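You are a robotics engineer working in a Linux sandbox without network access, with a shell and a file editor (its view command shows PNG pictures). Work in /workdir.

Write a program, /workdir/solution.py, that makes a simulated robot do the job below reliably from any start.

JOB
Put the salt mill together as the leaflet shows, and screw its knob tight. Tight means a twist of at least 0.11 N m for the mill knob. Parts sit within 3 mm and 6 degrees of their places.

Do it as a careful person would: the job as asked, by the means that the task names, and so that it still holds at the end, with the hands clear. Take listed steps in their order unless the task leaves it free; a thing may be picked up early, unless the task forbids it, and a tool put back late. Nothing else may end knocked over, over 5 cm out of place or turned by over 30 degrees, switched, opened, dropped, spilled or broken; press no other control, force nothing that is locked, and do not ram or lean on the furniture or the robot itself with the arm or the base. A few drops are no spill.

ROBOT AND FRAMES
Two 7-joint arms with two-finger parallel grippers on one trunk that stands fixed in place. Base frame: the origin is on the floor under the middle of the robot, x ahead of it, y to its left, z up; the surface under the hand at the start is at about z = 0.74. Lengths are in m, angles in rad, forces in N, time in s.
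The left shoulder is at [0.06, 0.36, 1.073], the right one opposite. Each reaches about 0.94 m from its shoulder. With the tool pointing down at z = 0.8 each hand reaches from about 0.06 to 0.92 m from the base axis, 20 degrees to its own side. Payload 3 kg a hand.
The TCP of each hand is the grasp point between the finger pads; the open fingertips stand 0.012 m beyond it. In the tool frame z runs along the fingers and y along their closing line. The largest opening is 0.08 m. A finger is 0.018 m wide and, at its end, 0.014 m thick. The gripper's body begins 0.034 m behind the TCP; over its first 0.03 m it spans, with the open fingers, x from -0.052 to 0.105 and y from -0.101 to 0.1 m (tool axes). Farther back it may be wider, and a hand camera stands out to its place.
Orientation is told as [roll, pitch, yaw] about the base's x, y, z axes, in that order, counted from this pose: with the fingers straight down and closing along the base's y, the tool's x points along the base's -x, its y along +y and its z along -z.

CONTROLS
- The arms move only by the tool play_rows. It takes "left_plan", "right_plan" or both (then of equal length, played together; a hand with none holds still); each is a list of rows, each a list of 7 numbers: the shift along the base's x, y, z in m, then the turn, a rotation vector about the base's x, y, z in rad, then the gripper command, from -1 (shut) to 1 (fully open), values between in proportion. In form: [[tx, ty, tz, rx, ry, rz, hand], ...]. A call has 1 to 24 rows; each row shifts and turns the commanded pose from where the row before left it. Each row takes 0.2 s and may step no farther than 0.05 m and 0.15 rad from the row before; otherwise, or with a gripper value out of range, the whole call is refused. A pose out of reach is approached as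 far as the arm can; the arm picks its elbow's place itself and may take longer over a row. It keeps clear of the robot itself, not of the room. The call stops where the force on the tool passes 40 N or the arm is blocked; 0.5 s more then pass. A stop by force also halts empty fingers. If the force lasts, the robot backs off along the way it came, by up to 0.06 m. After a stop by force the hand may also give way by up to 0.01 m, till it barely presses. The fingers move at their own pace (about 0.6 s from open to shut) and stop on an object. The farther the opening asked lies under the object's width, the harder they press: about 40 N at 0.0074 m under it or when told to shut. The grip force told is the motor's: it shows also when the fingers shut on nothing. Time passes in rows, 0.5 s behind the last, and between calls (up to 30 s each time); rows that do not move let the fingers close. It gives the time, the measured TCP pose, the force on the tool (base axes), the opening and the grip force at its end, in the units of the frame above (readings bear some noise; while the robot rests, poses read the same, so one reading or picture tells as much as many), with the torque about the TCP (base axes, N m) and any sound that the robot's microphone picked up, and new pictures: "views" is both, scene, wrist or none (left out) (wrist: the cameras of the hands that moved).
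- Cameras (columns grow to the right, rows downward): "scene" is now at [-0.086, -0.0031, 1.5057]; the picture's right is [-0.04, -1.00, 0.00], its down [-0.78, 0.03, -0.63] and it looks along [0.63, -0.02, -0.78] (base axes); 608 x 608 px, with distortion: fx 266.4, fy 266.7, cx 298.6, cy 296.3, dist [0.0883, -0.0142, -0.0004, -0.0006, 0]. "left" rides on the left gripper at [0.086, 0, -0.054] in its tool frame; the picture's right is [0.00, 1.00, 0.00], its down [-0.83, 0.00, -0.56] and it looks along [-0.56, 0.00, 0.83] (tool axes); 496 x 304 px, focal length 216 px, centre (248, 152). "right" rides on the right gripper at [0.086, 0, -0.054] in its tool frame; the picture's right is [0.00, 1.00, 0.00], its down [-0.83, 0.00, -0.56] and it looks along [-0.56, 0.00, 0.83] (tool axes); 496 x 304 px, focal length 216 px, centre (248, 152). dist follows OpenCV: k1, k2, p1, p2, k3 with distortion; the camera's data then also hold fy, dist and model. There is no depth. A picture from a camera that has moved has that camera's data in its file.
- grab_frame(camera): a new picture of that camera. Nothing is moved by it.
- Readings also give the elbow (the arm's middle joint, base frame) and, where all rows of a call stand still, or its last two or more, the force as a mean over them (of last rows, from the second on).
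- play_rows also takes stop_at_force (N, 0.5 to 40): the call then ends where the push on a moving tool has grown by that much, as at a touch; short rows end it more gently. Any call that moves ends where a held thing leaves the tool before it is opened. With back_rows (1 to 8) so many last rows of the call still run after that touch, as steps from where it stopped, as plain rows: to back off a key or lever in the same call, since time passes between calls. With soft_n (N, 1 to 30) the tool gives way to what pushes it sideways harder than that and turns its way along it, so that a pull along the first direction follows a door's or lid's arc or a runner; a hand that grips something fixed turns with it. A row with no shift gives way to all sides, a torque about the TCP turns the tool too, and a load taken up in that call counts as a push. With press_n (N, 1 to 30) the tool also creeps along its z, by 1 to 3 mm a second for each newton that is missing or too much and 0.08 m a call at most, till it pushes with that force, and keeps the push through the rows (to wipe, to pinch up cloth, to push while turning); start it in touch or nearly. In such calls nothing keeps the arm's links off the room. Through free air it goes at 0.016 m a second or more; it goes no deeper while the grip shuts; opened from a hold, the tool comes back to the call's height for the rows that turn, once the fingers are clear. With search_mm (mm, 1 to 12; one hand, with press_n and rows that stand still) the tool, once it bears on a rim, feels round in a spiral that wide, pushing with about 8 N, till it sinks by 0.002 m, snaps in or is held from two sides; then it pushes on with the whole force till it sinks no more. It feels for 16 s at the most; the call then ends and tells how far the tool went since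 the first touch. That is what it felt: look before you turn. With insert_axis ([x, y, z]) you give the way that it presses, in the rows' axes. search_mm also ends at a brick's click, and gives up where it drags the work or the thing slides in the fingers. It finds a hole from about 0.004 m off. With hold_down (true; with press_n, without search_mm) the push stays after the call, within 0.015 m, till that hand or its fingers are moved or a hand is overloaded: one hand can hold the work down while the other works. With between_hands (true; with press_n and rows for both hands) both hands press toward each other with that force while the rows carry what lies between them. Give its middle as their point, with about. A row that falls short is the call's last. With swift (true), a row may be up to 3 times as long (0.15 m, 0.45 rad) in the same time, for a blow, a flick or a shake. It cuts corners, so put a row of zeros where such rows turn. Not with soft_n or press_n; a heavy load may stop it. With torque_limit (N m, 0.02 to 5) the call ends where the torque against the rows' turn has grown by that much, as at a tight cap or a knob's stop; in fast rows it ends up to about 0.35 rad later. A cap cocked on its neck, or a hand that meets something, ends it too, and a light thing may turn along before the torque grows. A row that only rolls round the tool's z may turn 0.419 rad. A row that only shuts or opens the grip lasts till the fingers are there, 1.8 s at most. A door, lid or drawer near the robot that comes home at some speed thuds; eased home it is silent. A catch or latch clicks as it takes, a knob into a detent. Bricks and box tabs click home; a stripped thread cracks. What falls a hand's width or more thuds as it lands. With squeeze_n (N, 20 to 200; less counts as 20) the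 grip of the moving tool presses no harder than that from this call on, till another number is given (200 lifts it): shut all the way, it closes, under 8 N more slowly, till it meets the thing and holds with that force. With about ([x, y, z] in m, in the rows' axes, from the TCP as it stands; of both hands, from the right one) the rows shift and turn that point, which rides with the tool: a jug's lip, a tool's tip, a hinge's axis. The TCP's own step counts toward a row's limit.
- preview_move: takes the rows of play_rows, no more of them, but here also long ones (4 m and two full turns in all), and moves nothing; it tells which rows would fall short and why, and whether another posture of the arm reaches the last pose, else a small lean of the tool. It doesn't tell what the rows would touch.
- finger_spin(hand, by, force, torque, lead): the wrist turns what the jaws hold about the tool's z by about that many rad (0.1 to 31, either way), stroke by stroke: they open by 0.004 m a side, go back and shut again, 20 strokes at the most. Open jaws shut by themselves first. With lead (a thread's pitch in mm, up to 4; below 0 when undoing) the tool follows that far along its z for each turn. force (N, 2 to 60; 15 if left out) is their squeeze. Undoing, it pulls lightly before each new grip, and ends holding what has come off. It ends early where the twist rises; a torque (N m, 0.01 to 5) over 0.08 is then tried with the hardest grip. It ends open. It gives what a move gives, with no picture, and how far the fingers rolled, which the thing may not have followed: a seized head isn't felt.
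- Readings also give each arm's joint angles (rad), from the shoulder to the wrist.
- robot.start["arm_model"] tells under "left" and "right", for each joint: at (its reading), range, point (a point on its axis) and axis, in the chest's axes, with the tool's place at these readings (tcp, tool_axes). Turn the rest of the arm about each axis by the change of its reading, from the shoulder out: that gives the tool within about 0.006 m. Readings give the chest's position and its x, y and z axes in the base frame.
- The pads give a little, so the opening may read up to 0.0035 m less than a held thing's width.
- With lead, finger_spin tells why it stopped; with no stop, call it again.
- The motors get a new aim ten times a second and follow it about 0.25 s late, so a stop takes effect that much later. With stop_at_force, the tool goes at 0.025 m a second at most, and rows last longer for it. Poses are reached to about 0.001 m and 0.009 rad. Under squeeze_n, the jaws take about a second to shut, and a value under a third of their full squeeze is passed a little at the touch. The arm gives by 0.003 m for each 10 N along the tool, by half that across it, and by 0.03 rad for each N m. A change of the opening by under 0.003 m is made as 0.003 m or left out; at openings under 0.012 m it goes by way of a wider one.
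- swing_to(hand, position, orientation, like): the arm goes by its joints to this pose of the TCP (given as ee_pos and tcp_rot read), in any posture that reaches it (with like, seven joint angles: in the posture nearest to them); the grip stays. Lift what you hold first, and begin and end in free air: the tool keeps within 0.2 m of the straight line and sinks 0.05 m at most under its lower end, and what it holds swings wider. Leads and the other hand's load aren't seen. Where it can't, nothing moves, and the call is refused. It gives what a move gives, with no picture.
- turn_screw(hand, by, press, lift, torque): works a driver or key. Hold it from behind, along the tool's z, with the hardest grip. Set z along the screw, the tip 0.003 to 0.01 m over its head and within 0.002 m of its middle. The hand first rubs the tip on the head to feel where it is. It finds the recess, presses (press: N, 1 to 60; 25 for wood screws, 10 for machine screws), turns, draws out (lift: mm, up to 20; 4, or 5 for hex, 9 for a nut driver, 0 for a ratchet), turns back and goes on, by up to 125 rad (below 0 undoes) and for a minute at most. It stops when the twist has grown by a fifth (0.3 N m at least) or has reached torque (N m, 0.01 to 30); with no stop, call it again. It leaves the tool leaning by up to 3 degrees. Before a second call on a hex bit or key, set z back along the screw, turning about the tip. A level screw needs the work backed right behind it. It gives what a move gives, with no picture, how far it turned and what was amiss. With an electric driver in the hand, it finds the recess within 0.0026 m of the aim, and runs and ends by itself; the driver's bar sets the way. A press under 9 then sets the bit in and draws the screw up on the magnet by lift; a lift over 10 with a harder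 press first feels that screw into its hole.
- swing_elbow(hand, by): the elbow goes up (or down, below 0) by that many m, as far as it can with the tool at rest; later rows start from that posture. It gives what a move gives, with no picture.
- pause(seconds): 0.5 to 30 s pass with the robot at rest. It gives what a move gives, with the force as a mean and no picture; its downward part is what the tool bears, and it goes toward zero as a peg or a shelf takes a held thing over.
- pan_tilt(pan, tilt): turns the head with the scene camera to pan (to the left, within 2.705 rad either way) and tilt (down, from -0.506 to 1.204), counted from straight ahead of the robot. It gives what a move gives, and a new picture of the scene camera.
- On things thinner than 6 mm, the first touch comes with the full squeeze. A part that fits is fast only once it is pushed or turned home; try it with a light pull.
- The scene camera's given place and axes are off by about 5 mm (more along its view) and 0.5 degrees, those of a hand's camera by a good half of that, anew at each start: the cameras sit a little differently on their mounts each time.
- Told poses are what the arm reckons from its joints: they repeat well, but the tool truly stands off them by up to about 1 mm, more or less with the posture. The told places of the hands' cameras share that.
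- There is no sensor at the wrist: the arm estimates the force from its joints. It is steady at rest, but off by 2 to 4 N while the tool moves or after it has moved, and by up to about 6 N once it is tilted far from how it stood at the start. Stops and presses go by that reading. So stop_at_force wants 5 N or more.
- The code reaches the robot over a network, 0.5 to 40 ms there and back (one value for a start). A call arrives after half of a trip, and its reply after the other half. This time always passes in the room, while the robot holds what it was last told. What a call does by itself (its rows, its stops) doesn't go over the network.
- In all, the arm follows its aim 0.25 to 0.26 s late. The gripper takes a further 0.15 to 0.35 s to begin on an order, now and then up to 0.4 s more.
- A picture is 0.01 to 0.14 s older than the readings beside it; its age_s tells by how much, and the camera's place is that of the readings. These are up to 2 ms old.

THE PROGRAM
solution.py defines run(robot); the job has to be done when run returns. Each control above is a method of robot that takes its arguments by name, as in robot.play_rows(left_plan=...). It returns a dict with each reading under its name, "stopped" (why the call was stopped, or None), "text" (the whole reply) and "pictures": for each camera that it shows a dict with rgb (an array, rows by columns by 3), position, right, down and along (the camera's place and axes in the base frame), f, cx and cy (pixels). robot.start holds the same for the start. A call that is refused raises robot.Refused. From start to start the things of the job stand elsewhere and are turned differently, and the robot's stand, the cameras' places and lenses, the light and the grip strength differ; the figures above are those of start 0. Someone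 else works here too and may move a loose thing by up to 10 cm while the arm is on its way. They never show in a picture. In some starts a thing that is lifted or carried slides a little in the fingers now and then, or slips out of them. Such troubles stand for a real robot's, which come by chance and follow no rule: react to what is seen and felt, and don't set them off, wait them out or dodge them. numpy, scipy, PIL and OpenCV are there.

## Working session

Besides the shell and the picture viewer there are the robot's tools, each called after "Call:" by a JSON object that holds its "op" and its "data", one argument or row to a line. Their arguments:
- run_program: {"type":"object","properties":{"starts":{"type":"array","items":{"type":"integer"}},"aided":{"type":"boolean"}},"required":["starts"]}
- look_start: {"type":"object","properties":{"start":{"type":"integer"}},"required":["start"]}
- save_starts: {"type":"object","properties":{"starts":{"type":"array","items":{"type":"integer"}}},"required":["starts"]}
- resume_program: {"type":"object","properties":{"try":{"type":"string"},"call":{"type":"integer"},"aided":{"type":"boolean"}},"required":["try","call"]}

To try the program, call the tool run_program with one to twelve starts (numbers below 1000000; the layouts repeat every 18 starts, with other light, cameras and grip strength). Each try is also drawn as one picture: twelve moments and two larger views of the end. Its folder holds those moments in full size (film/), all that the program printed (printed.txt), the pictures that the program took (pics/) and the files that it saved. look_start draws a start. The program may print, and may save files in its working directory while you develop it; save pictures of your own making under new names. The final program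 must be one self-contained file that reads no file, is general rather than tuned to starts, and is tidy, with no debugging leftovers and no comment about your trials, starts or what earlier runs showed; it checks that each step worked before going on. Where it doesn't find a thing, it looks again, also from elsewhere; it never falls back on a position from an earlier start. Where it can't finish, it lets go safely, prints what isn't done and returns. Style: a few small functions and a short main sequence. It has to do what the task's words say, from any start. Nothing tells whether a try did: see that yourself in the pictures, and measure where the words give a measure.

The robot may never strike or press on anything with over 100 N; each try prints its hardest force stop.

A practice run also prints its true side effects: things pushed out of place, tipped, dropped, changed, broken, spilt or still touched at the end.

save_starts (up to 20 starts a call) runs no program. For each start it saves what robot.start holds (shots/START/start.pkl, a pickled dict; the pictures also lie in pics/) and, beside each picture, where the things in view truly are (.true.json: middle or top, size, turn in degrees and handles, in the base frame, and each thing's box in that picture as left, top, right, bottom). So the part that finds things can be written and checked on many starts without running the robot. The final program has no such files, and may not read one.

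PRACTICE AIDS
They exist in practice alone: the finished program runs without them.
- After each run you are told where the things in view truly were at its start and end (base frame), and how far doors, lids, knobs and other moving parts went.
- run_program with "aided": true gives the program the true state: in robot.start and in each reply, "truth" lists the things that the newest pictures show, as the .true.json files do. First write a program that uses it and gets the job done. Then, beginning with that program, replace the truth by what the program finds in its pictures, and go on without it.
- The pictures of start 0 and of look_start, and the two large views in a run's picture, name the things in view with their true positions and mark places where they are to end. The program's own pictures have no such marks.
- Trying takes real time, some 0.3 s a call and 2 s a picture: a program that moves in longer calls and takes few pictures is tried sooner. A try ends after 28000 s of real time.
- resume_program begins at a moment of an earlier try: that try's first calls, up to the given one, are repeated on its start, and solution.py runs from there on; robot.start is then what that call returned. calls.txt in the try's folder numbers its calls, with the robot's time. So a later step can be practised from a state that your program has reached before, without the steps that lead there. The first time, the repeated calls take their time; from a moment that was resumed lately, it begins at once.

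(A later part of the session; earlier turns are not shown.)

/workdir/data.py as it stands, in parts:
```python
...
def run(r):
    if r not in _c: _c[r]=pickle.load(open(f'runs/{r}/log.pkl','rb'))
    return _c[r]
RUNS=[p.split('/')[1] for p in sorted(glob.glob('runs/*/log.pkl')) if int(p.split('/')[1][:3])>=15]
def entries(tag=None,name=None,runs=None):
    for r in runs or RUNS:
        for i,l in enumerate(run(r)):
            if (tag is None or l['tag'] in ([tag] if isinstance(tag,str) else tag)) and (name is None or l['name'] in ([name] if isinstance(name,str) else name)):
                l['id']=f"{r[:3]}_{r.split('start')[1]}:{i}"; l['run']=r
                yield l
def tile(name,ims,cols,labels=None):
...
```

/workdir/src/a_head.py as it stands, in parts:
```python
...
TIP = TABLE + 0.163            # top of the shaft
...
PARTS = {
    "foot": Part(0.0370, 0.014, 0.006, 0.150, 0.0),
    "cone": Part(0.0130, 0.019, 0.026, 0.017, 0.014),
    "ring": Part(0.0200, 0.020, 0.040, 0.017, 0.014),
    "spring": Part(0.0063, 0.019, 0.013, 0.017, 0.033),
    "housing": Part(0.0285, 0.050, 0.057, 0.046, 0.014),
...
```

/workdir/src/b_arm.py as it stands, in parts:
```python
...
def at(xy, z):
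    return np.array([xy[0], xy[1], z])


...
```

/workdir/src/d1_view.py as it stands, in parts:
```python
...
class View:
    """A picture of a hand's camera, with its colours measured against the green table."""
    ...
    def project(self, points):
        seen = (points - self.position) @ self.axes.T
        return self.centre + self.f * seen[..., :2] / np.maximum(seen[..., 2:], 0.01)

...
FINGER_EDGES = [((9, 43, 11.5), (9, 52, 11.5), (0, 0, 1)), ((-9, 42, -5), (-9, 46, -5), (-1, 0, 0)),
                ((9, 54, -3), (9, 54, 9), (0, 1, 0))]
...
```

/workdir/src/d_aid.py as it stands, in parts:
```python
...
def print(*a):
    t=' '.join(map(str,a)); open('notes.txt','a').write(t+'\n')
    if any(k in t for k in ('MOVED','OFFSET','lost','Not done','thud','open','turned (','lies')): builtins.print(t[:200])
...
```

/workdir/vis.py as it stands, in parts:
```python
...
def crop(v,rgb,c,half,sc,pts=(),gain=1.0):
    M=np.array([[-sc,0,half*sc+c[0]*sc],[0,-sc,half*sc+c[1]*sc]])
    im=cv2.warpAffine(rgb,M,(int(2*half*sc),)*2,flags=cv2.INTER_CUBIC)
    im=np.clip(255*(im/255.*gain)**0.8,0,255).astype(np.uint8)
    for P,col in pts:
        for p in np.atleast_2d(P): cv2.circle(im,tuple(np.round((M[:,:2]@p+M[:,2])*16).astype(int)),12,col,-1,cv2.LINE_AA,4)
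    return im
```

```bash
cd /workdir && cat src/d_aid.py src/e_job.py
```

```text
NAMES={'mill foot':'foot','grinding cone':'cone','grinding ring':'ring','mill spring':'spring','mill housing':'housing','clear barrel':'barrel','barrel plate':'plate','mill head':'head','mill knob':'knob','salt mill leaflet':'card'}
TRUTH={}; LOG=[]
import builtins
def print(*a):
    t=' '.join(map(str,a)); open('notes.txt','a').write(t+'\n')
    if any(k in t for k in ('MOVED','OFFSET','lost','Not done','thud','open','turned (','lies')): builtins.print(t[:200])
def note(o):
    seen=[]
    for x in o.get('truth') or []:
        if x['name'] in NAMES: TRUTH[NAMES[x['name']]]=x; seen.append(NAMES[x['name']])
    return seen
def snap(arm,name,tag=''):
    o=arm.robot.grab_frame(camera=arm.side); seen=note(o)
    LOG.append(dict(tag=tag,name=name,side=arm.side,pic=o['pictures'][arm.side],truth=dict(TRUTH),seen=seen,tcp=arm.pose.p,axes=arm.axes,width=arm.width,heading=arm.pose.heading,lean=arm.pose.lean,clock=arm.reply['clock']))
    return seen
def dump():
    import pickle; pickle.dump(LOG,open('log.pkl','wb'))
def txy(n): return np.array(TRUTH[n]['centre'][:2])
def extra(o): return [l for l in o['text'].split('\n') if not l.startswith(('left','right','chest','head p'))]
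def dev(arm,name,tag):
    seen=snap(arm,name,tag); x=TRUTH[name]; p=arm.pose; d=txy(name)-p.p[:2]; h=flat(p.heading)[:2]; F=TRUTH['foot']
    print(f"{len(LOG)-1} {arm.reply['clock']:.0f}s {name} {tag} {arm.side[0]} h{math.degrees(p.heading):.0f} z{p.p[2]:.4f} w{arm.width:.4f} off({1e3*d@h:.1f},{1e3*(h[0]*d[1]-h[1]*d[0]):.1f},{1e3*(p.p[2]-x['foot_top_z'][0]):.0f}) bot{x['foot_top_z'][0]} t{x['tilt']} y{x['yaw']:.0f} foot{F['centre'][:2]} y{F['yaw']:.0f} t{F['tilt']}",'' if name in seen else 'UNSEEN',*[e[:80] for e in extra(arm.reply)[1:]])
def update(bench,seen):
    for n in seen:
        if n=='card':
            a=math.radians(TRUTH[n]['yaw']+90); bench.card=(*(txy('card')-0.0965*flat(a)[:2]),a)
        elif n not in bench.built:
            if n in bench.places and np.linalg.norm(bench.places[n]-txy(n))>0.005: print('MOVED',n,bench.places[n],txy(n),TRUTH[n]['tilt'])
            bench.places[n]=txy(n)
def survey(bench):
    for arm in bench.arms:
        for y in (0.27,0.0):
            call_up(bench,arm,Pose(np.array([0.6,y*arm.sign-0.09,1.1]),math.pi+arm.sign*math.pi/2,math.radians(34)))
            update(bench,snap(arm,'','survey'))
    if bench.card is None:
        arm=bench.arms[1]; arm.move(Pose(np.array([0.6,-0.1,1.15]),1.0,math.radians(60))); update(bench,snap(arm,'','card'))
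        update(bench,note(arm.robot.grab_frame(camera='scene')))
    if bench.card is None: print('no card'); bench.card=(max(p[0]+0.03 for p in bench.places.values() if abs(p[1]+0.1)<0.2),-0.1,0)
    print('card',bench.card,[n for n in PARTS if n not in bench.places])
def sight(bench,arm,name):
    seen=snap(arm,name,'high' if arm.pose.p[2]>0.96 else 'hover'); update(bench,seen)
    if TRUTH[name]['tilt']>10: raise Trouble(f'{name} lies: {TRUTH[name]}')
    return True
def aim_at_shaft(bench,arm,name,pose):
    dev(arm,name,'arrived')
    if not holds(arm,name): return None
    bench.places['foot']=txy('foot')
    base=pose._replace(p=at(txy('foot'),pose.p[2]))
    for tag,a,l in ((('ahead',0.02,0),('left',0.0,0.04),('right',0.0,-0.04)) if name=='knob' else (('left',-0.035,0.06),('right',-0.035,-0.06),('ahead',-0.07,0))):
        arm.move(shifted(base,a,l)); arm.wait(); snap(arm,name,tag)
    off=txy(name)-arm.pose.p[:2]
    if not holds(arm,name): return None
    if np.linalg.norm(off)<0.0012: off*=0
    else: dev(arm,name,'OFFSET')
    return base._replace(p=at(txy('foot')-off,pose.p[2]))
def check_seat(bench,arm,name):
    base=arm.pose._replace(p=at(txy('foot'),0.93))
    arm.move(shifted(base,-0.07)); dev(arm,name,'check')
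    arm.move(level(shifted(base,-0.11),max(0.83,TABLE+PARTS[name].seat+PARTS[name].height+0.02))); snap(arm,name,'check low')
    if abs(TRUTH[name]['foot_top_z'][0]-TABLE-PARTS[name].seat)>0.0025 and name!='cone': raise Trouble(f'{name} not seated {TRUTH[name]}')


# ---------------------------------------------------------------- the steps of the job

STEEP = math.radians(68)       # leaning so, the hand gets all the way down beside the shaft
LEVEL = math.radians(82)


def opening(name):
    return min(0.08, PARTS[name].width + 0.026)


def holds(arm, name):
    return 0.9 * PARTS[name].width - 0.002 < arm.width < PARTS[name].width + 0.001


def approach(bench, name, leans):
    """Bring a hand over a loose part and look where it stands now. Returns the stance to grasp it, or None."""
    part, believed = PARTS[name], bench.places[name]
    way = [(0, CLEAR, 0), (0, TABLE + part.grasp, 0)]
    stances = (bench.stance(bench.arms, believed, lean, way, opening(name), [name]) for lean in leans)
    arm, pose = next(filter(None, stances), (None, None))
    if arm is None:
        raise Trouble(f"no hand can get at the {name}")
    call_up(bench, arm, pose)
    arm.jaws(opening(name))
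    for z in (CLEAR, TABLE + max(part.height, part.grasp) + 0.04):
        arm.move(pose._replace(p=at(bench.places[name], z)))
        if not sight(bench, arm, name):
            return None
        grasp = pose._replace(p=at(bench.places[name], TABLE + part.grasp))
        check = bench.follow(arm, [arm.pose, grasp], arm.read("joint angles"), opening(name), [name])
        if np.linalg.norm(bench.places[name] - believed) > 0.015 or check.gap < 0.002:
            return None
    return Stance(arm, grasp)


def pick(bench, name, leans):
    """Lift a loose part, leaning as the first of the leans that has room. Returns the arm that holds it."""
    for _ in range(6):
        if name not in bench.places:
            survey(bench)
        stance = approach(bench, name, leans)
        if stance is None:
            continue
        arm, grasp = stance
        arm.settle(level(grasp, max(grasp.p[2], TABLE + PARTS[name].height) + 0.02))
        if arm.lower(grasp) and arm.settle(grasp):
            arm.jaws(0, squeeze_n=25)
            arm.wait()
            dev(arm, name, "held")
            if holds(arm, name):
                arm.rise()
                dev(arm, name, "lifted")
            if holds(arm, name):
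                return arm
        arm.jaws(opening(name))
        arm.rise()
    raise Trouble(f"the {name} can't be picked up")


def let_go(arm):
    arm.jaws(arm.width + 0.016)
    arm.rise()


def put_aside(bench, arm, name):
    """Stand the held part on a free place in front of the robot."""
    place, low = bench.free_place(name), TABLE + PARTS[name].grasp
    stance = bench.stance([arm], place, arm.pose.lean, [(0, CLEAR, 0), (0, low, 0)], opening(name), [name])
    if stance is None:
        raise Trouble(f"there is no room to put the {name} down")
    travel(bench, arm, stance.pose)
    arm.move(level(stance.pose, low + 0.02))
    arm.lower(level(stance.pose, low - 0.0005))
    let_go(arm)
    bench.places[name] = place


def make_room(bench):
    """Bring the foot to where both hands can work round it."""
    for _ in range(3):
        if bench.room(bench.places["foot"], ["foot"]) > 0.10:
            return
        put_aside(bench, pick(bench, "foot", [0.0, 0.35, LEAN]), "foot")


def fetch(bench, name, lean):
    """Pick a part up at the lean that fitting it takes, by way of a free place if it stands badly for that."""
    for _ in range(3):
        arm = pick(bench, name, [lean, LEAN, 0.4, 0.0])
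        if abs(arm.pose.lean - lean) < 0.05:
            return arm
        put_aside(bench, arm, name)
    raise Trouble(f"the {name} can't be taken the right way")


def thread(bench, arm, name):
    """Lower the held part over the shaft as far as the hand can go. Returns whether it went on."""
    part = PARTS[name]
    above, seated = TIP + 0.006 + part.grasp, TABLE + part.seat + part.grasp
    low = max(LOWEST, seated - 0.002)
    way = [(-0.07, CLEAR, 0), (0, CLEAR, 0), (0, low, 0)]
    stance = bench.stance([arm], bench.places["foot"], LEAN, way, opening(name), ["foot", name])
    if stance is None:
        raise Trouble(f"no hand can bring the {name} to the shaft")
    travel(bench, arm, stance.pose)
    for _ in range(4):
        aim = aim_at_shaft(bench, arm, name, level(stance.pose, above))
        if aim is None:
            return False
        arm.settle(aim)
        arm.lower(level(aim, low))
        dev(arm, name, "down")
        if arm.pose.p[2] < max(LOWEST, seated) + 0.003:
            return True
        arm.move(aim)
    return False


def centre_cone(bench):
    """Feel that the cone is down on the square, turning it till it is, and leave it in the middle of its play."""
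    way = [(0, CLEAR, 0), (0, 0.78, 0), (0, 0.78, 0.3)]
    stance = bench.stance(bench.arms, bench.places["foot"], STEEP, way, 0.04, ["foot"])
    if stance is None:
        raise Trouble("no hand can get at the cone on the shaft")
    arm, pose = stance
    call_up(bench, arm, pose)
    arm.jaws(0.04)
    dev(arm, "cone", "steep high")
    arm.move(level(pose, 0.82))
    dev(arm, "cone", "steep mid")
    pose = pose._replace(p=at(txy("foot"), 0.787))
    arm.settle(pose)
    for _ in range(8):
        arm.jaws(0.013, squeeze_n=20)
        if arm.width < 0.015:
            break
        arm.move(pose._replace(heading=pose.heading + 0.3), turn=0.05)
        arm.jaws(0.035)
        arm.settle(pose)
        dev(arm, "cone", "turned")
    else:
        raise Trouble("the cone doesn't go down on its square")
    arm.jaws(0.035)
    pose = level(pose, 0.78)
    arm.settle(pose)
    arm.jaws(0, squeeze_n=20)
    dev(arm, "cone", "steep held")
    arm.move(pose._replace(heading=pose.heading + 0.3), turn=0.05)
    dev(arm, "cone", "steep turned")
    arm.settle(pose._replace(heading=pose.heading + 0.18))
    let_go(arm)
    dev(arm, "cone", "steep done")


def fit(bench, name):
    """Put one part on the shaft and see that it sits."""
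    for _ in range(4):
        arm = fetch(bench, name, LEAN)
        if thread(bench, arm, name):
            let_go(arm)
            del bench.places[name]
            bench.built.append(name)
            check_seat(bench, arm, name)
            if name == "cone":
                centre_cone(bench)
            return
        if holds(arm, name):
            put_aside(bench, arm, name)
        else:
            dev(arm, name, "lost")
            arm.jaws(0.08)
            survey(bench)
    raise Trouble(f"the {name} doesn't go on the shaft")


def steady(bench, arm):
    """Hold the mill by its housing and press it on the table."""
    way = [(-0.09, CLEAR, 0), (-0.09, 0.79, 0), (-0.002, 0.79, 0)]
    pose = Pose(at(bench.places["foot"], 0.79), math.pi + arm.sign * 1.7, LEVEL)
    arm.jaws(0.08)
    travel(bench, arm, shifted(level(pose, CLEAR), -0.09))
    dev(arm, "head", "holder high")
    arm.move(shifted(level(pose, 0.83), -0.09))
    dev(arm, "head", "holder mid")
    pose = pose._replace(p=at(txy("foot"), 0.792))
    arm.move(shifted(pose, -0.09), shifted(pose, -0.02))
    arm.settle(shifted(pose, -0.002))
    arm.jaws(0, squeeze_n=40)
    arm.wait()
    arm.play([[0.0] * 6 + [arm.grip]] * 10, press_n=15, insert_axis=[0, 0, -1], hold_down=True)
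    dev(arm, "head", "holder holds")


def twist(arm):
    """The torque about the tool's z, as a mean."""
    readings = []
    for _ in range(10):
        arm.wait()
        readings.append(arm.read("ft_torque")[2])
    return round(np.mean(readings), 3), round(np.std(readings), 3)


def screw_knob(bench):
    arm = fetch(bench, "knob", 0.0)
    holder = bench.other(arm)
    travel(bench, arm, arm.home)
    steady(bench, holder)
    way = [(0.03, CLEAR, 0), (0, 0.907, -1.0), (0, 0.907, 1.0)]
    stance = bench.stance([arm], bench.places["foot"], 0.0, way, 0.04, ["foot", "knob"])
    travel(bench, arm, stance.pose)
    aim = aim_at_shaft(bench, arm, "knob", level(stance.pose, TIP + 0.006 + PARTS["knob"].grasp))
    arm.settle(aim)
    arm.lower(level(aim, 0.910))
    arm.wait()
    dev(arm, "knob", "down")
    for k in range(8):
        arm.reply = arm.robot.finger_spin(hand=arm.side, by=31, force=15, torque=0.2, lead=1)
        print("   ", extra(arm.reply))
        arm.grip = arm.width / 0.04 - 1
        dev(arm, "knob", "spun")
        if TRUTH["knob"]["foot_top_z"][0] < 0.8925 and "twist" in arm.reply["text"] and k > 0:
            break
    t0 = twist(arm)
    arm.jaws(0, squeeze_n=30)
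    print("open", t0, "shut", twist(arm), arm.width)
    for k in range(4):
        arm.move(arm.pose._replace(heading=arm.pose.heading - 0.1))
        print("turned", twist(arm), arm.pose.heading, arm.width)
        dev(arm, "knob", "turned")
    arm.jaws(0.045)
    print("open", twist(arm))
    arm.rise()
    dev(arm, "knob", "done")
    travel(bench, arm, arm.home)
    holder.jaws(0.08)
    holder.move(shifted(holder.pose, -0.09))
    dev(holder, "knob", "holder off")


def run(robot):
    bench = Bench(robot)
    try:
        survey(bench)
        make_room(bench)
        for name in list(PARTS)[1:-1]:
            fit(bench, name)
        screw_knob(bench)
        for arm in bench.arms:
            travel(bench, arm, arm.home)
    except Trouble as trouble:
        print("Not done:", trouble)
    finally:
        dump()
```

```bash
cd /workdir && cat src/d1_view.py data.py vis.py vlog.py; ls runs runs/017_start6 | head -80
```

```text
# ---------------------------------------------------------------- pictures

class View:
    """A picture of a hand's camera, with its colours measured against the green table."""

    def __init__(self, picture, mount):
        self.axes = np.array([picture[key] for key in ("right", "down", "along")])
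        self.position = np.array(picture["position"]) + mount @ self.axes
        self.f, self.centre = picture["f"], np.array([picture["cx"], picture["cy"]]) - 0.5
        self.rgb = cv2.GaussianBlur(picture["rgb"].astype(np.float32), (0, 0), 0.7)
        red, green, blue = cv2.split(np.log(self.rgb + 10))
        colour = cv2.merge([red - green, blue - green, green])
        greenness = green - np.maximum(red, blue)
        table = np.median(colour[greenness > np.percentile(greenness, 80)], axis=0)
        for tolerance in (0.12, 0.08):
            bare = (np.linalg.norm((colour - table)[..., :2], axis=2) < tolerance).astype(np.float32)
            weight = cv2.blur(bare, (61, 61))[..., None]
            table = (cv2.blur(colour * bare[..., None], (61, 61)) + 0.02 * table) / (weight + 0.02)
        self.colour = colour - table       # redder, bluer and brighter than the table nearby
        self.solid = np.clip(np.linalg.norm(self.colour[..., :2], axis=2) / 0.1 - 0.5, 0, 1).astype(np.float32)

    def project(self, points):
        seen = (points - self.position) @ self.axes.T
        return self.centre + self.f * seen[..., :2] / np.maximum(seen[..., 2:], 0.01)

    def on_level(self, pixels, z):
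        """Where the rays through some pixels meet the height z."""
        rays = (np.asarray(pixels) - self.centre) / self.f @ self.axes[:2] + self.axes[2]
        return self.position + rays * (z - self.position[2]) / np.minimum(rays[..., 2:], -0.01)

    def outline(self, body):
        """Points on the outline of a convex body, with their outward normals in the picture."""
        return body[np.argmax(ROUND @ self.project(body).T, axis=1)], ROUND

    def edges(self, pixels, normals, reach):
        """Seek along each normal where something solid gives way to the table: the pixels, and how sure."""
        steps = np.arange(-reach - 3, reach + 3.1, 0.25)
        grid = (pixels[:, None] + steps[:, None] * normals[:, None]).astype(np.float32)
        rgb, solid = (cv2.remap(image, grid, None, cv2.INTER_LINEAR, borderValue=(math.nan,) * 3)
                      for image in (self.rgb, self.solid))
        border = np.clip(np.nan_to_num(solid[:, 2:-22] - solid[:, 22:-2]), 0, 1)
        score = border * np.nan_to_num(np.linalg.norm(rgb[:, 9:-15] - rgb[:, 15:-9], axis=2))
        rows, best = np.arange(len(grid)), score.argmax(axis=1)
        return grid[rows, best + 12], border[rows, best]

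    def fit(self, trace, free, reach):
        """Shift a model along the free axes till its outline, trace(shift), lies on the picture's.
        Returns the shift and the share of the outline that was found."""
        amounts = np.zeros(len(free))
        for reach in (reach, reach / 2 + 1, 2.5, 2):
            points, normals = trace(amounts @ free)
            found, sure = self.edges(self.project(points), normals, reach)
            misses = lambda more: ((self.project(points + 1e-3 * more @ free) - found) * normals).sum(axis=1)
            more = least_squares(lambda more: np.r_[sure * misses(more), 0.02 * more], 0 * amounts,
                                 loss="cauchy", f_scale=reach / 4).x
            amounts += 1e-3 * more
        return amounts @ free, np.mean(sure * (np.abs(misses(more)) < 1.2))


ROUND = np.array([flat(angle)[:2] for angle in np.linspace(0, 2 * math.pi, 72, endpoint=False)])


def lathe(profile, base):
    """Points on a round body, from the (radius, height) of its circles in mm and the middle of its base."""
    return base + 1e-3 * np.vstack([np.c_[radius * ROUND, np.full(len(ROUND), z)] for radius, z in profile])


# Edges of one wide open finger that show against the table: their ends (mm, tool frame) and outward way.
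FINGER_EDGES = [((9, 43, 11.5), (9, 52, 11.5), (0, 0, 1)), ((-9, 42, -5), (-9, 46, -5), (-1, 0, 0)),
                ((9, 54, -3), (9, 54, 9), (0, 1, 0))]


def mount_error(view, tcp, axes):
    """How far the camera sits off its told place, from where it sees the open fingers; and how sure."""
    points, outward = [], []
    for (start, end, out), mirror in itertools.product(FINGER_EDGES, ([1, 1, 1], [1, -1, 1])):
        points += list(1e-3 * np.linspace(start, end, 12) * mirror @ axes.T + tcp)
        along_edge = np.diff(view.project(np.array(points[-2:])), axis=0)[0]
        normal = np.array([along_edge[1], -along_edge[0]]) / np.linalg.norm(along_edge)
        away = view.project(points[-1] + 1e-3 * axes @ np.multiply(out, mirror)) - view.project(points[-1])
        outward += [normal * np.sign(normal @ away)] * 12
    shift, share = view.fit(lambda shift: (np.array(points) + shift, np.array(outward)), np.eye(3), 12)
    return -view.axes @ shift, share


import pickle,glob,numpy as np,cv2,re
_c={}
def run(r):
    if r not in _c: _c[r]=pickle.load(open(f'runs/{r}/log.pkl','rb'))
    return _c[r]
RUNS=[p.split('/')[1] for p in sorted(glob.glob('runs/*/log.pkl')) if int(p.split('/')[1][:3])>=15]
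def entries(tag=None,name=None,runs=None):
    for r in runs or RUNS:
        for i,l in enumerate(run(r)):
            if (tag is None or l['tag'] in ([tag] if isinstance(tag,str) else tag)) and (name is None or l['name'] in ([name] if isinstance(name,str) else name)):
                l['id']=f"{r[:3]}_{r.split('start')[1]}:{i}"; l['run']=r
                yield l
def tile(name,ims,cols,labels=None):
    H=max(i.shape[0] for i in ims);W=max(i.shape[1] for i in ims); out=[]
    for k,i in enumerate(ims):
        if i.ndim==2: i=cv2.cvtColor(i,cv2.COLOR_GRAY2RGB)
        i=cv2.copyMakeBorder(np.ascontiguousarray(i),0,H-i.shape[0]+2,0,W-i.shape[1]+2,0)
        if labels: cv2.putText(i,str(labels[k]),(2,11),0,0.4,(255,255,0),1)
        out.append(i)
    while len(out)%cols: out.append(np.zeros_like(out[0]))
    cv2.imwrite(name,np.vstack([np.hstack(out[i:i+cols]) for i in range(0,len(out),cols)])[...,::-1])
exec(''.join(open('/workdir/src/'+f).read() for f in ['a_head.py','b_arm.py','c_plan.py','d1_view.py']))
from data import *
_m={}
def mount(r,side):
    if (r,side) not in _m:
        res=[mount_error(View(l['pic'],np.zeros(3)),l['tcp'],l['axes']) for l in run(r) if l['side']==side and l['tag']=='survey']
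        _m[r,side]=max(res,key=lambda x:x[1])[0]
    return _m[r,side]
def view(l): return View(l['pic'],mount(l['run'],l['side']))
def base(l,n):
    t=l['truth'][n]; return np.array([*t['centre'][:2],t['foot_top_z'][0]])
def crop(v,rgb,c,half,sc,pts=(),gain=1.0):
    M=np.array([[-sc,0,half*sc+c[0]*sc],[0,-sc,half*sc+c[1]*sc]])
    im=cv2.warpAffine(rgb,M,(int(2*half*sc),)*2,flags=cv2.INTER_CUBIC)
    im=np.clip(255*(im/255.*gain)**0.8,0,255).astype(np.uint8)
    for P,col in pts:
        for p in np.atleast_2d(P): cv2.circle(im,tuple(np.round((M[:,:2]@p+M[:,2])*16).astype(int)),12,col,-1,cv2.LINE_AA,4)
    return im
import pickle,sys,cv2,numpy as np
L=pickle.load(open(sys.argv[1],'rb')); out=sys.argv[2]; cols=int(sys.argv[3]); sc=float(sys.argv[4]); idx=[int(a) for a in sys.argv[5:]]
ims=[]
for i in idx:
    l=L[i]; im=np.ascontiguousarray(l['pic']['rgb'][::-1,::-1,::-1]) if l['side']!='scene' else np.ascontiguousarray(l['pic']['rgb'][...,::-1])
    im=cv2.resize(im,None,fx=sc,fy=sc,interpolation=cv2.INTER_CUBIC)
    cv2.putText(im,f"{i} {l['tag']}",(3,14),0,0.5,(0,255,255),1); ims.append(im)
H=max(i.shape[0] for i in ims);W=max(i.shape[1] for i in ims)
ims=[cv2.copyMakeBorder(i,0,H-i.shape[0],0,W-i.shape[1],0) for i in ims]
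while len(ims)%cols: ims.append(np.zeros_like(ims[0]))
cv2.imwrite(out,np.vstack([np.hstack(ims[i:i+cols]) for i in range(0,len(ims),cols)]))
runs:
002_start0
003_start10
004_start10
005_start10
006_start10
007_start10
008_start10
009_start10
010_start10
011_start10
012_start10
013_start2
013_start9
014_start12
014_start2
014_start3
014_start6
014_start7
014_start8
015_start17
015_start3
016_start0
016_start1
016_start4
016_start5
017_start11
017_start12
017_start13
017_start6
017_start7
017_start8

runs/017_start6:
calls.txt
film
film.png
log.pkl
notes.txt
pics
printed.txt
solution.py
```

```bash
cd /workdir && cat > t_f.py <<'EOF'
from vis import *
ims=[]
for r in RUNS[:4]:
    l=[l for l in run(r) if l['tag']=='survey'][1]
    v=View(l['pic'],np.zeros(3))
    pts=[]
    for (s,e,o),m in itertools.product(FINGER_EDGES,([1,1,1],[1,-1,1])):
        pts.append(v.project(1e-3*np.linspace(s,e,6)*m@l['axes'].T+l['tcp']))
    pts=np.vstack(pts)
    print(r,l['side'],l['width'],pts[[0,5,12,17,24,29]].round(1).tolist())
    for sgn in (1,-1):
        c=v.project(1e-3*np.array([0,sgn*50,-5])@l['axes'].T+l['tcp'])
        ims.append(crop(v,l['pic']['rgb'],c,55,4,[(pts,(255,0,0))]))
tile('v/a.png',ims,4)
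EOF
python t_f.py
```

```text
015_start17 left 0.08 [[343.1, 209.7], [362.8, 209.8], [344.2, 266.8], [353.3, 266.9], [383.7, 238.2], [369.8, 214.2]]
015_start3 left 0.08 [[342.5, 210.5], [362.2, 210.5], [343.8, 267.8], [352.9, 267.8], [383.2, 239.1], [369.2, 214.9]]
016_start0 left 0.08 [[341.9, 209.7], [361.7, 209.7], [343.1, 266.9], [352.2, 266.9], [382.5, 238.2], [368.7, 214.2]]
016_start1 left 0.08 [[342.1, 210.4], [361.9, 210.4], [343.3, 267.7], [352.4, 267.7], [382.8, 239.0], [368.8, 214.8]]
```

View /workdir/v/a.png

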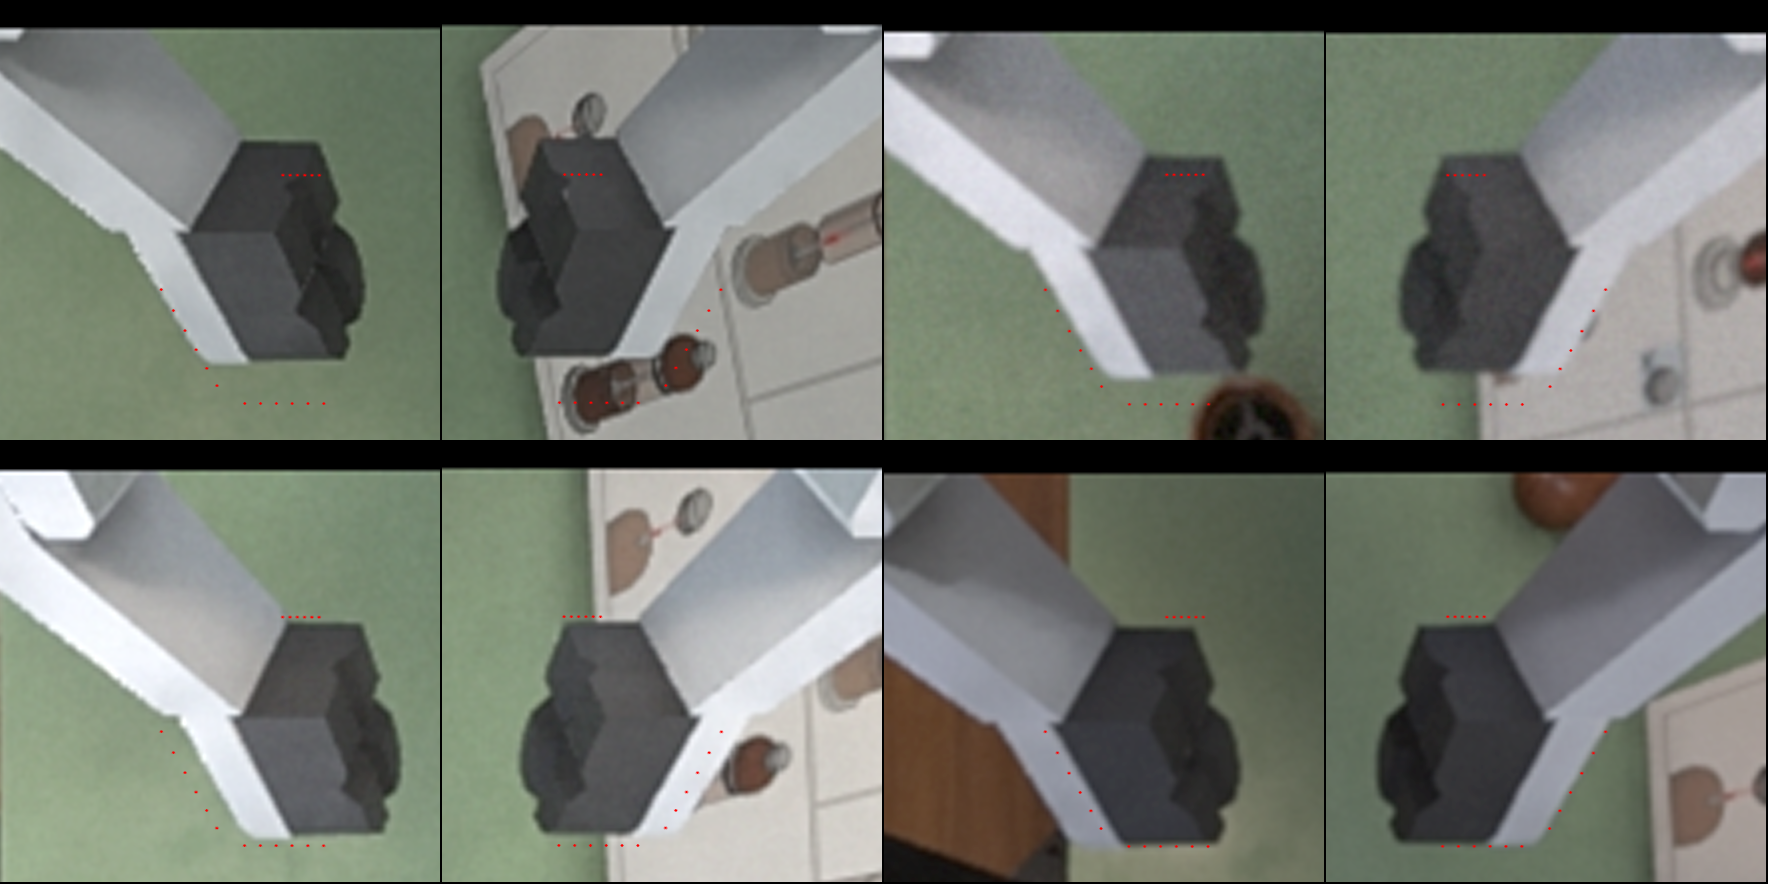

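```bash
cd /workdir && cat > t_g.py <<'EOF'
from vis import *
import sys
r=sys.argv[1]; tags=sys.argv[2].split(',')
ims=[];lab=[]
for n in list(PARTS)[1:]:
    for t in tags:
        l=next(entries(t,n,[r]),None)
        ims.append(l['pic']['rgb'][::-1,::-1][:250,70:-70] if l else np.zeros((10,10,3),np.uint8)); lab.append(f"{n} {t}")
tile('v/a.png',ims,len(tags)*(2 if len(tags)<3 else 1),lab)
print(l['truth']['cone'])
EOF
python t_g.py 017_start6 hover,held,arrived,left,ahead; ls shots | wc -l
```

```text
{'name': 'grinding cone', 'centre': [0.561, 0.016, 0.763], 'size': [0.026, 0.026, 0.019], 'yaw': -57.0, 'tilt': 0, 'foot_top_z': [0.754, 0.773]}
18
```

View /workdir/v/a.png

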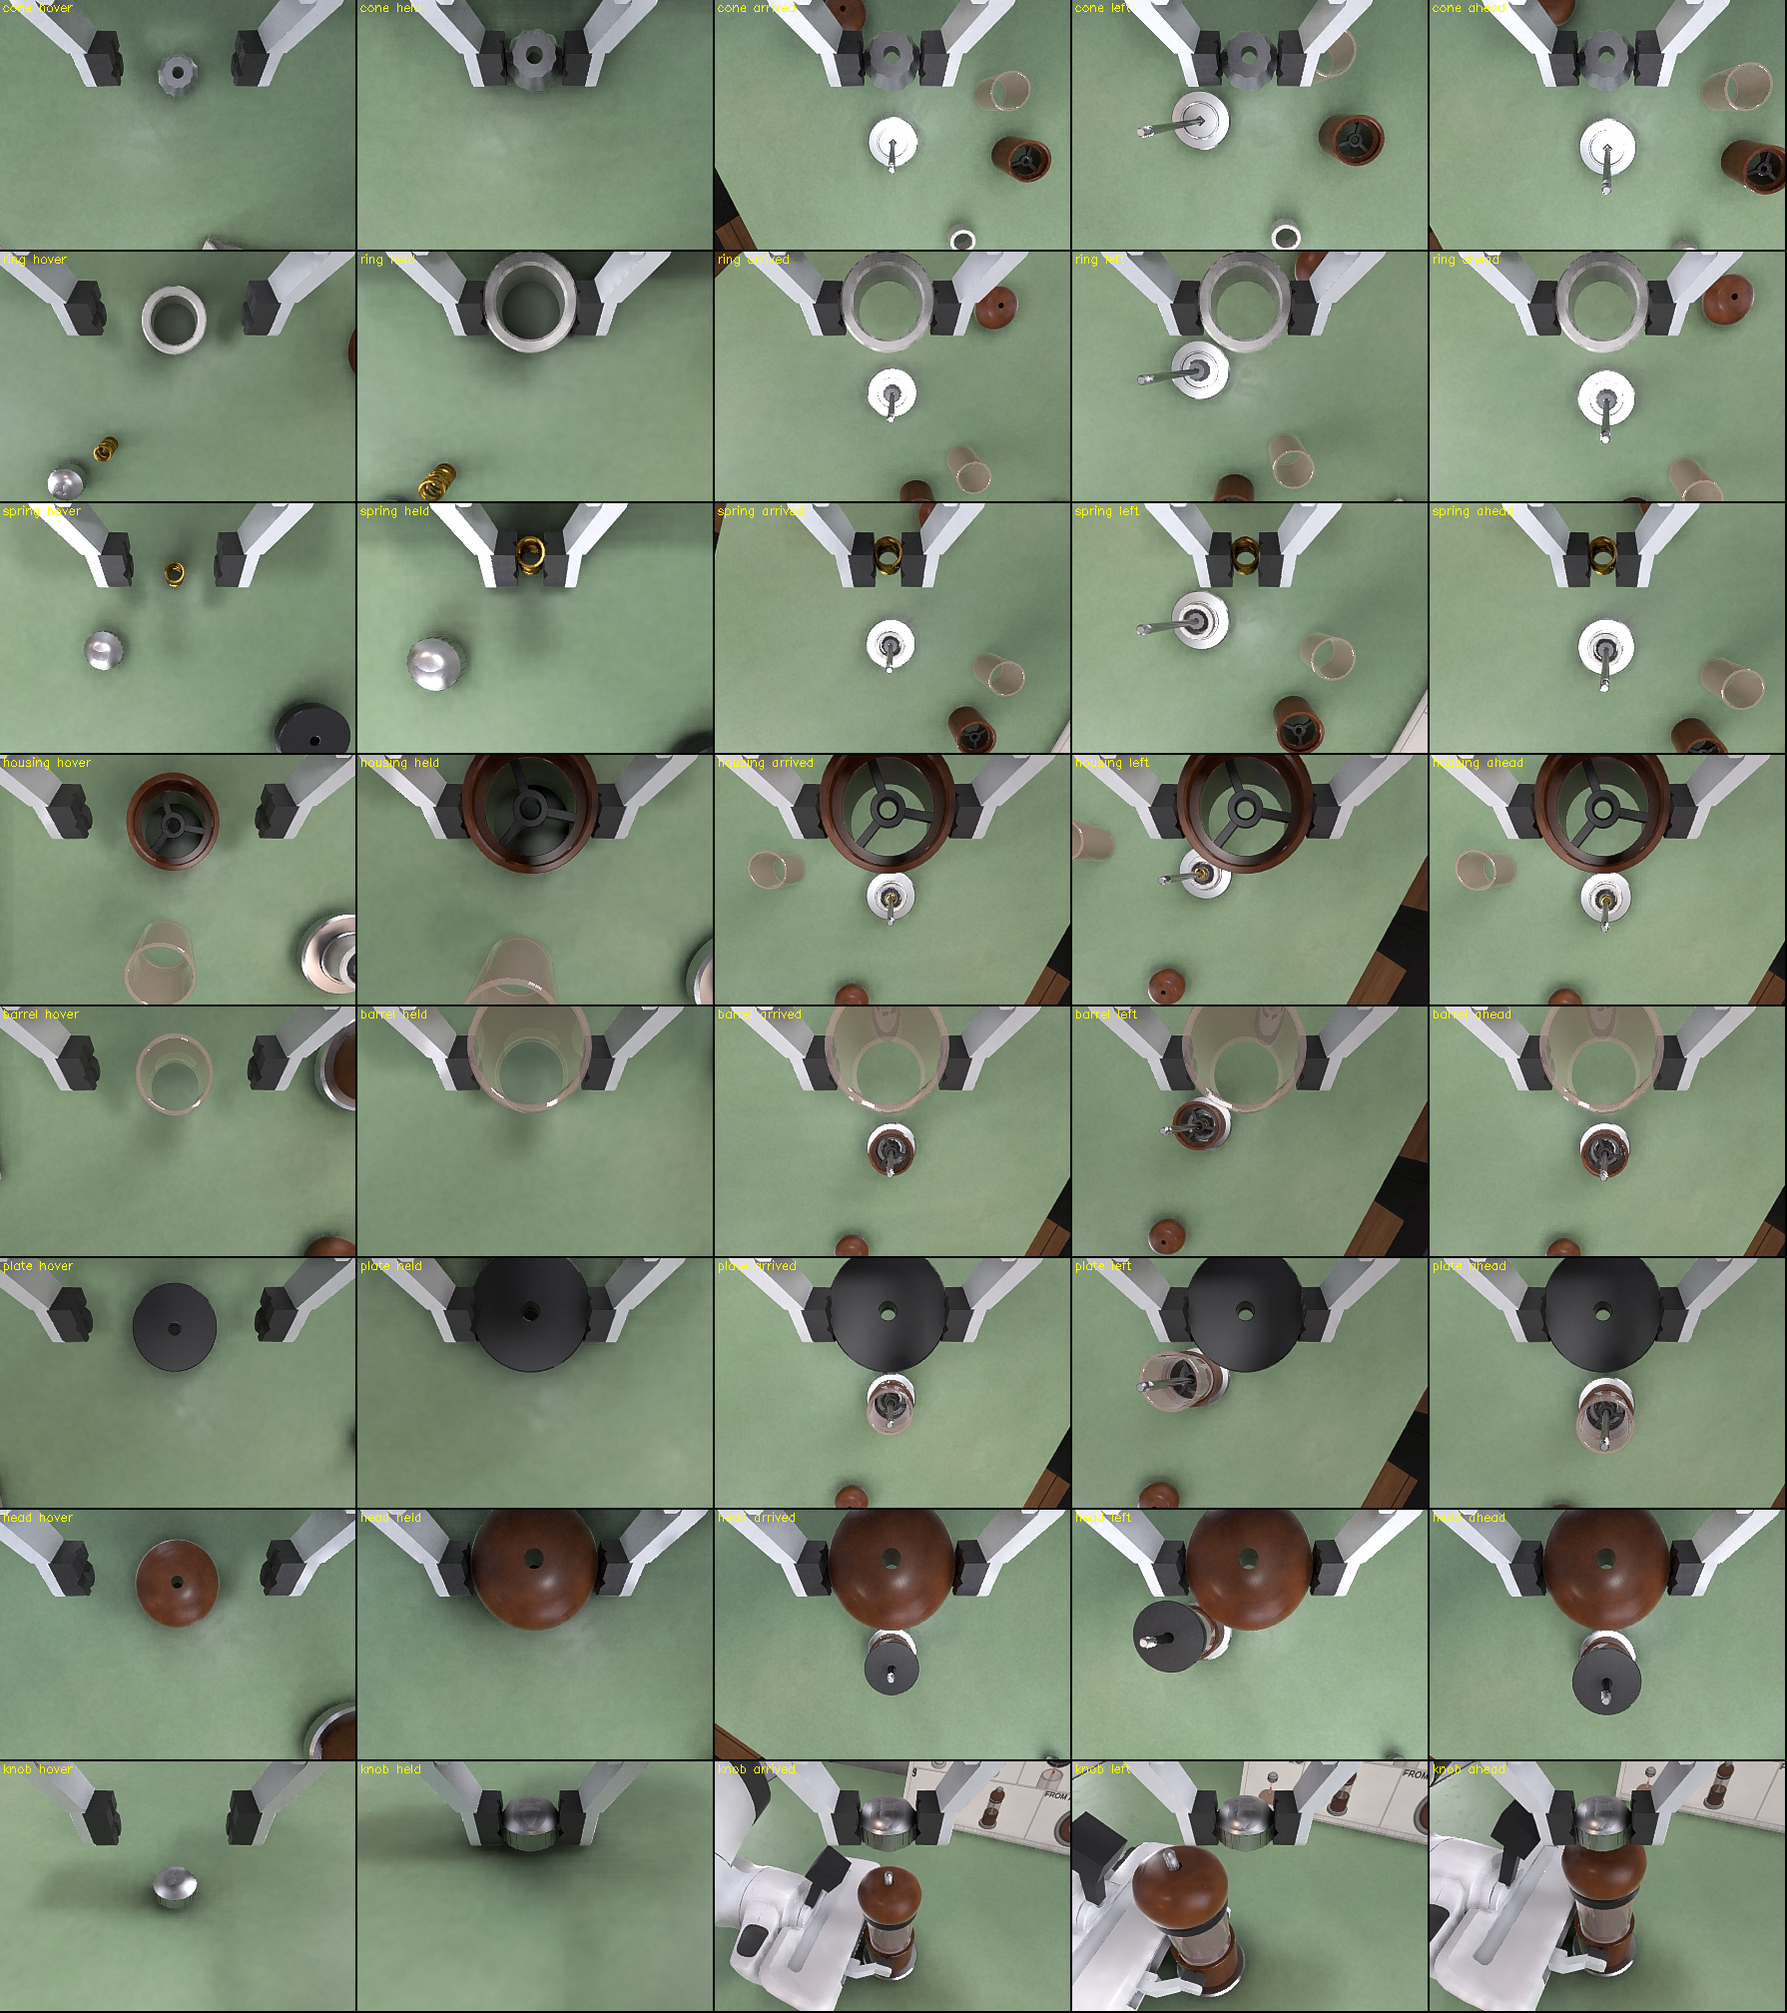

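```bash
cd /workdir && cat > t_g.py <<'EOF'
from vis import *
import sys
ims=[];lab=[]
for r in RUNS[::2]:
  for n,t in [('cone','left'),('ring','right'),('housing','left'),('barrel','right'),('plate','left'),('plate','right'),('head','left'),('head','right'),('knob','left'),('knob','right')]:
    l=next(entries(t,n,[r]),None)
    if l is None: ims.append(np.zeros((10,10,3),np.uint8)); lab.append(''); continue
    v=View(l['pic'],np.zeros(3))
    c=v.project(at(l['truth']['foot']['centre'],TIP))
    ims.append(crop(v,l['pic']['rgb'],c,22,4)); lab.append(f"{l['id']} {n}")
tile('v/a.png',ims,10,lab)
EOF
python t_g.py
```

```text
(no output)
```

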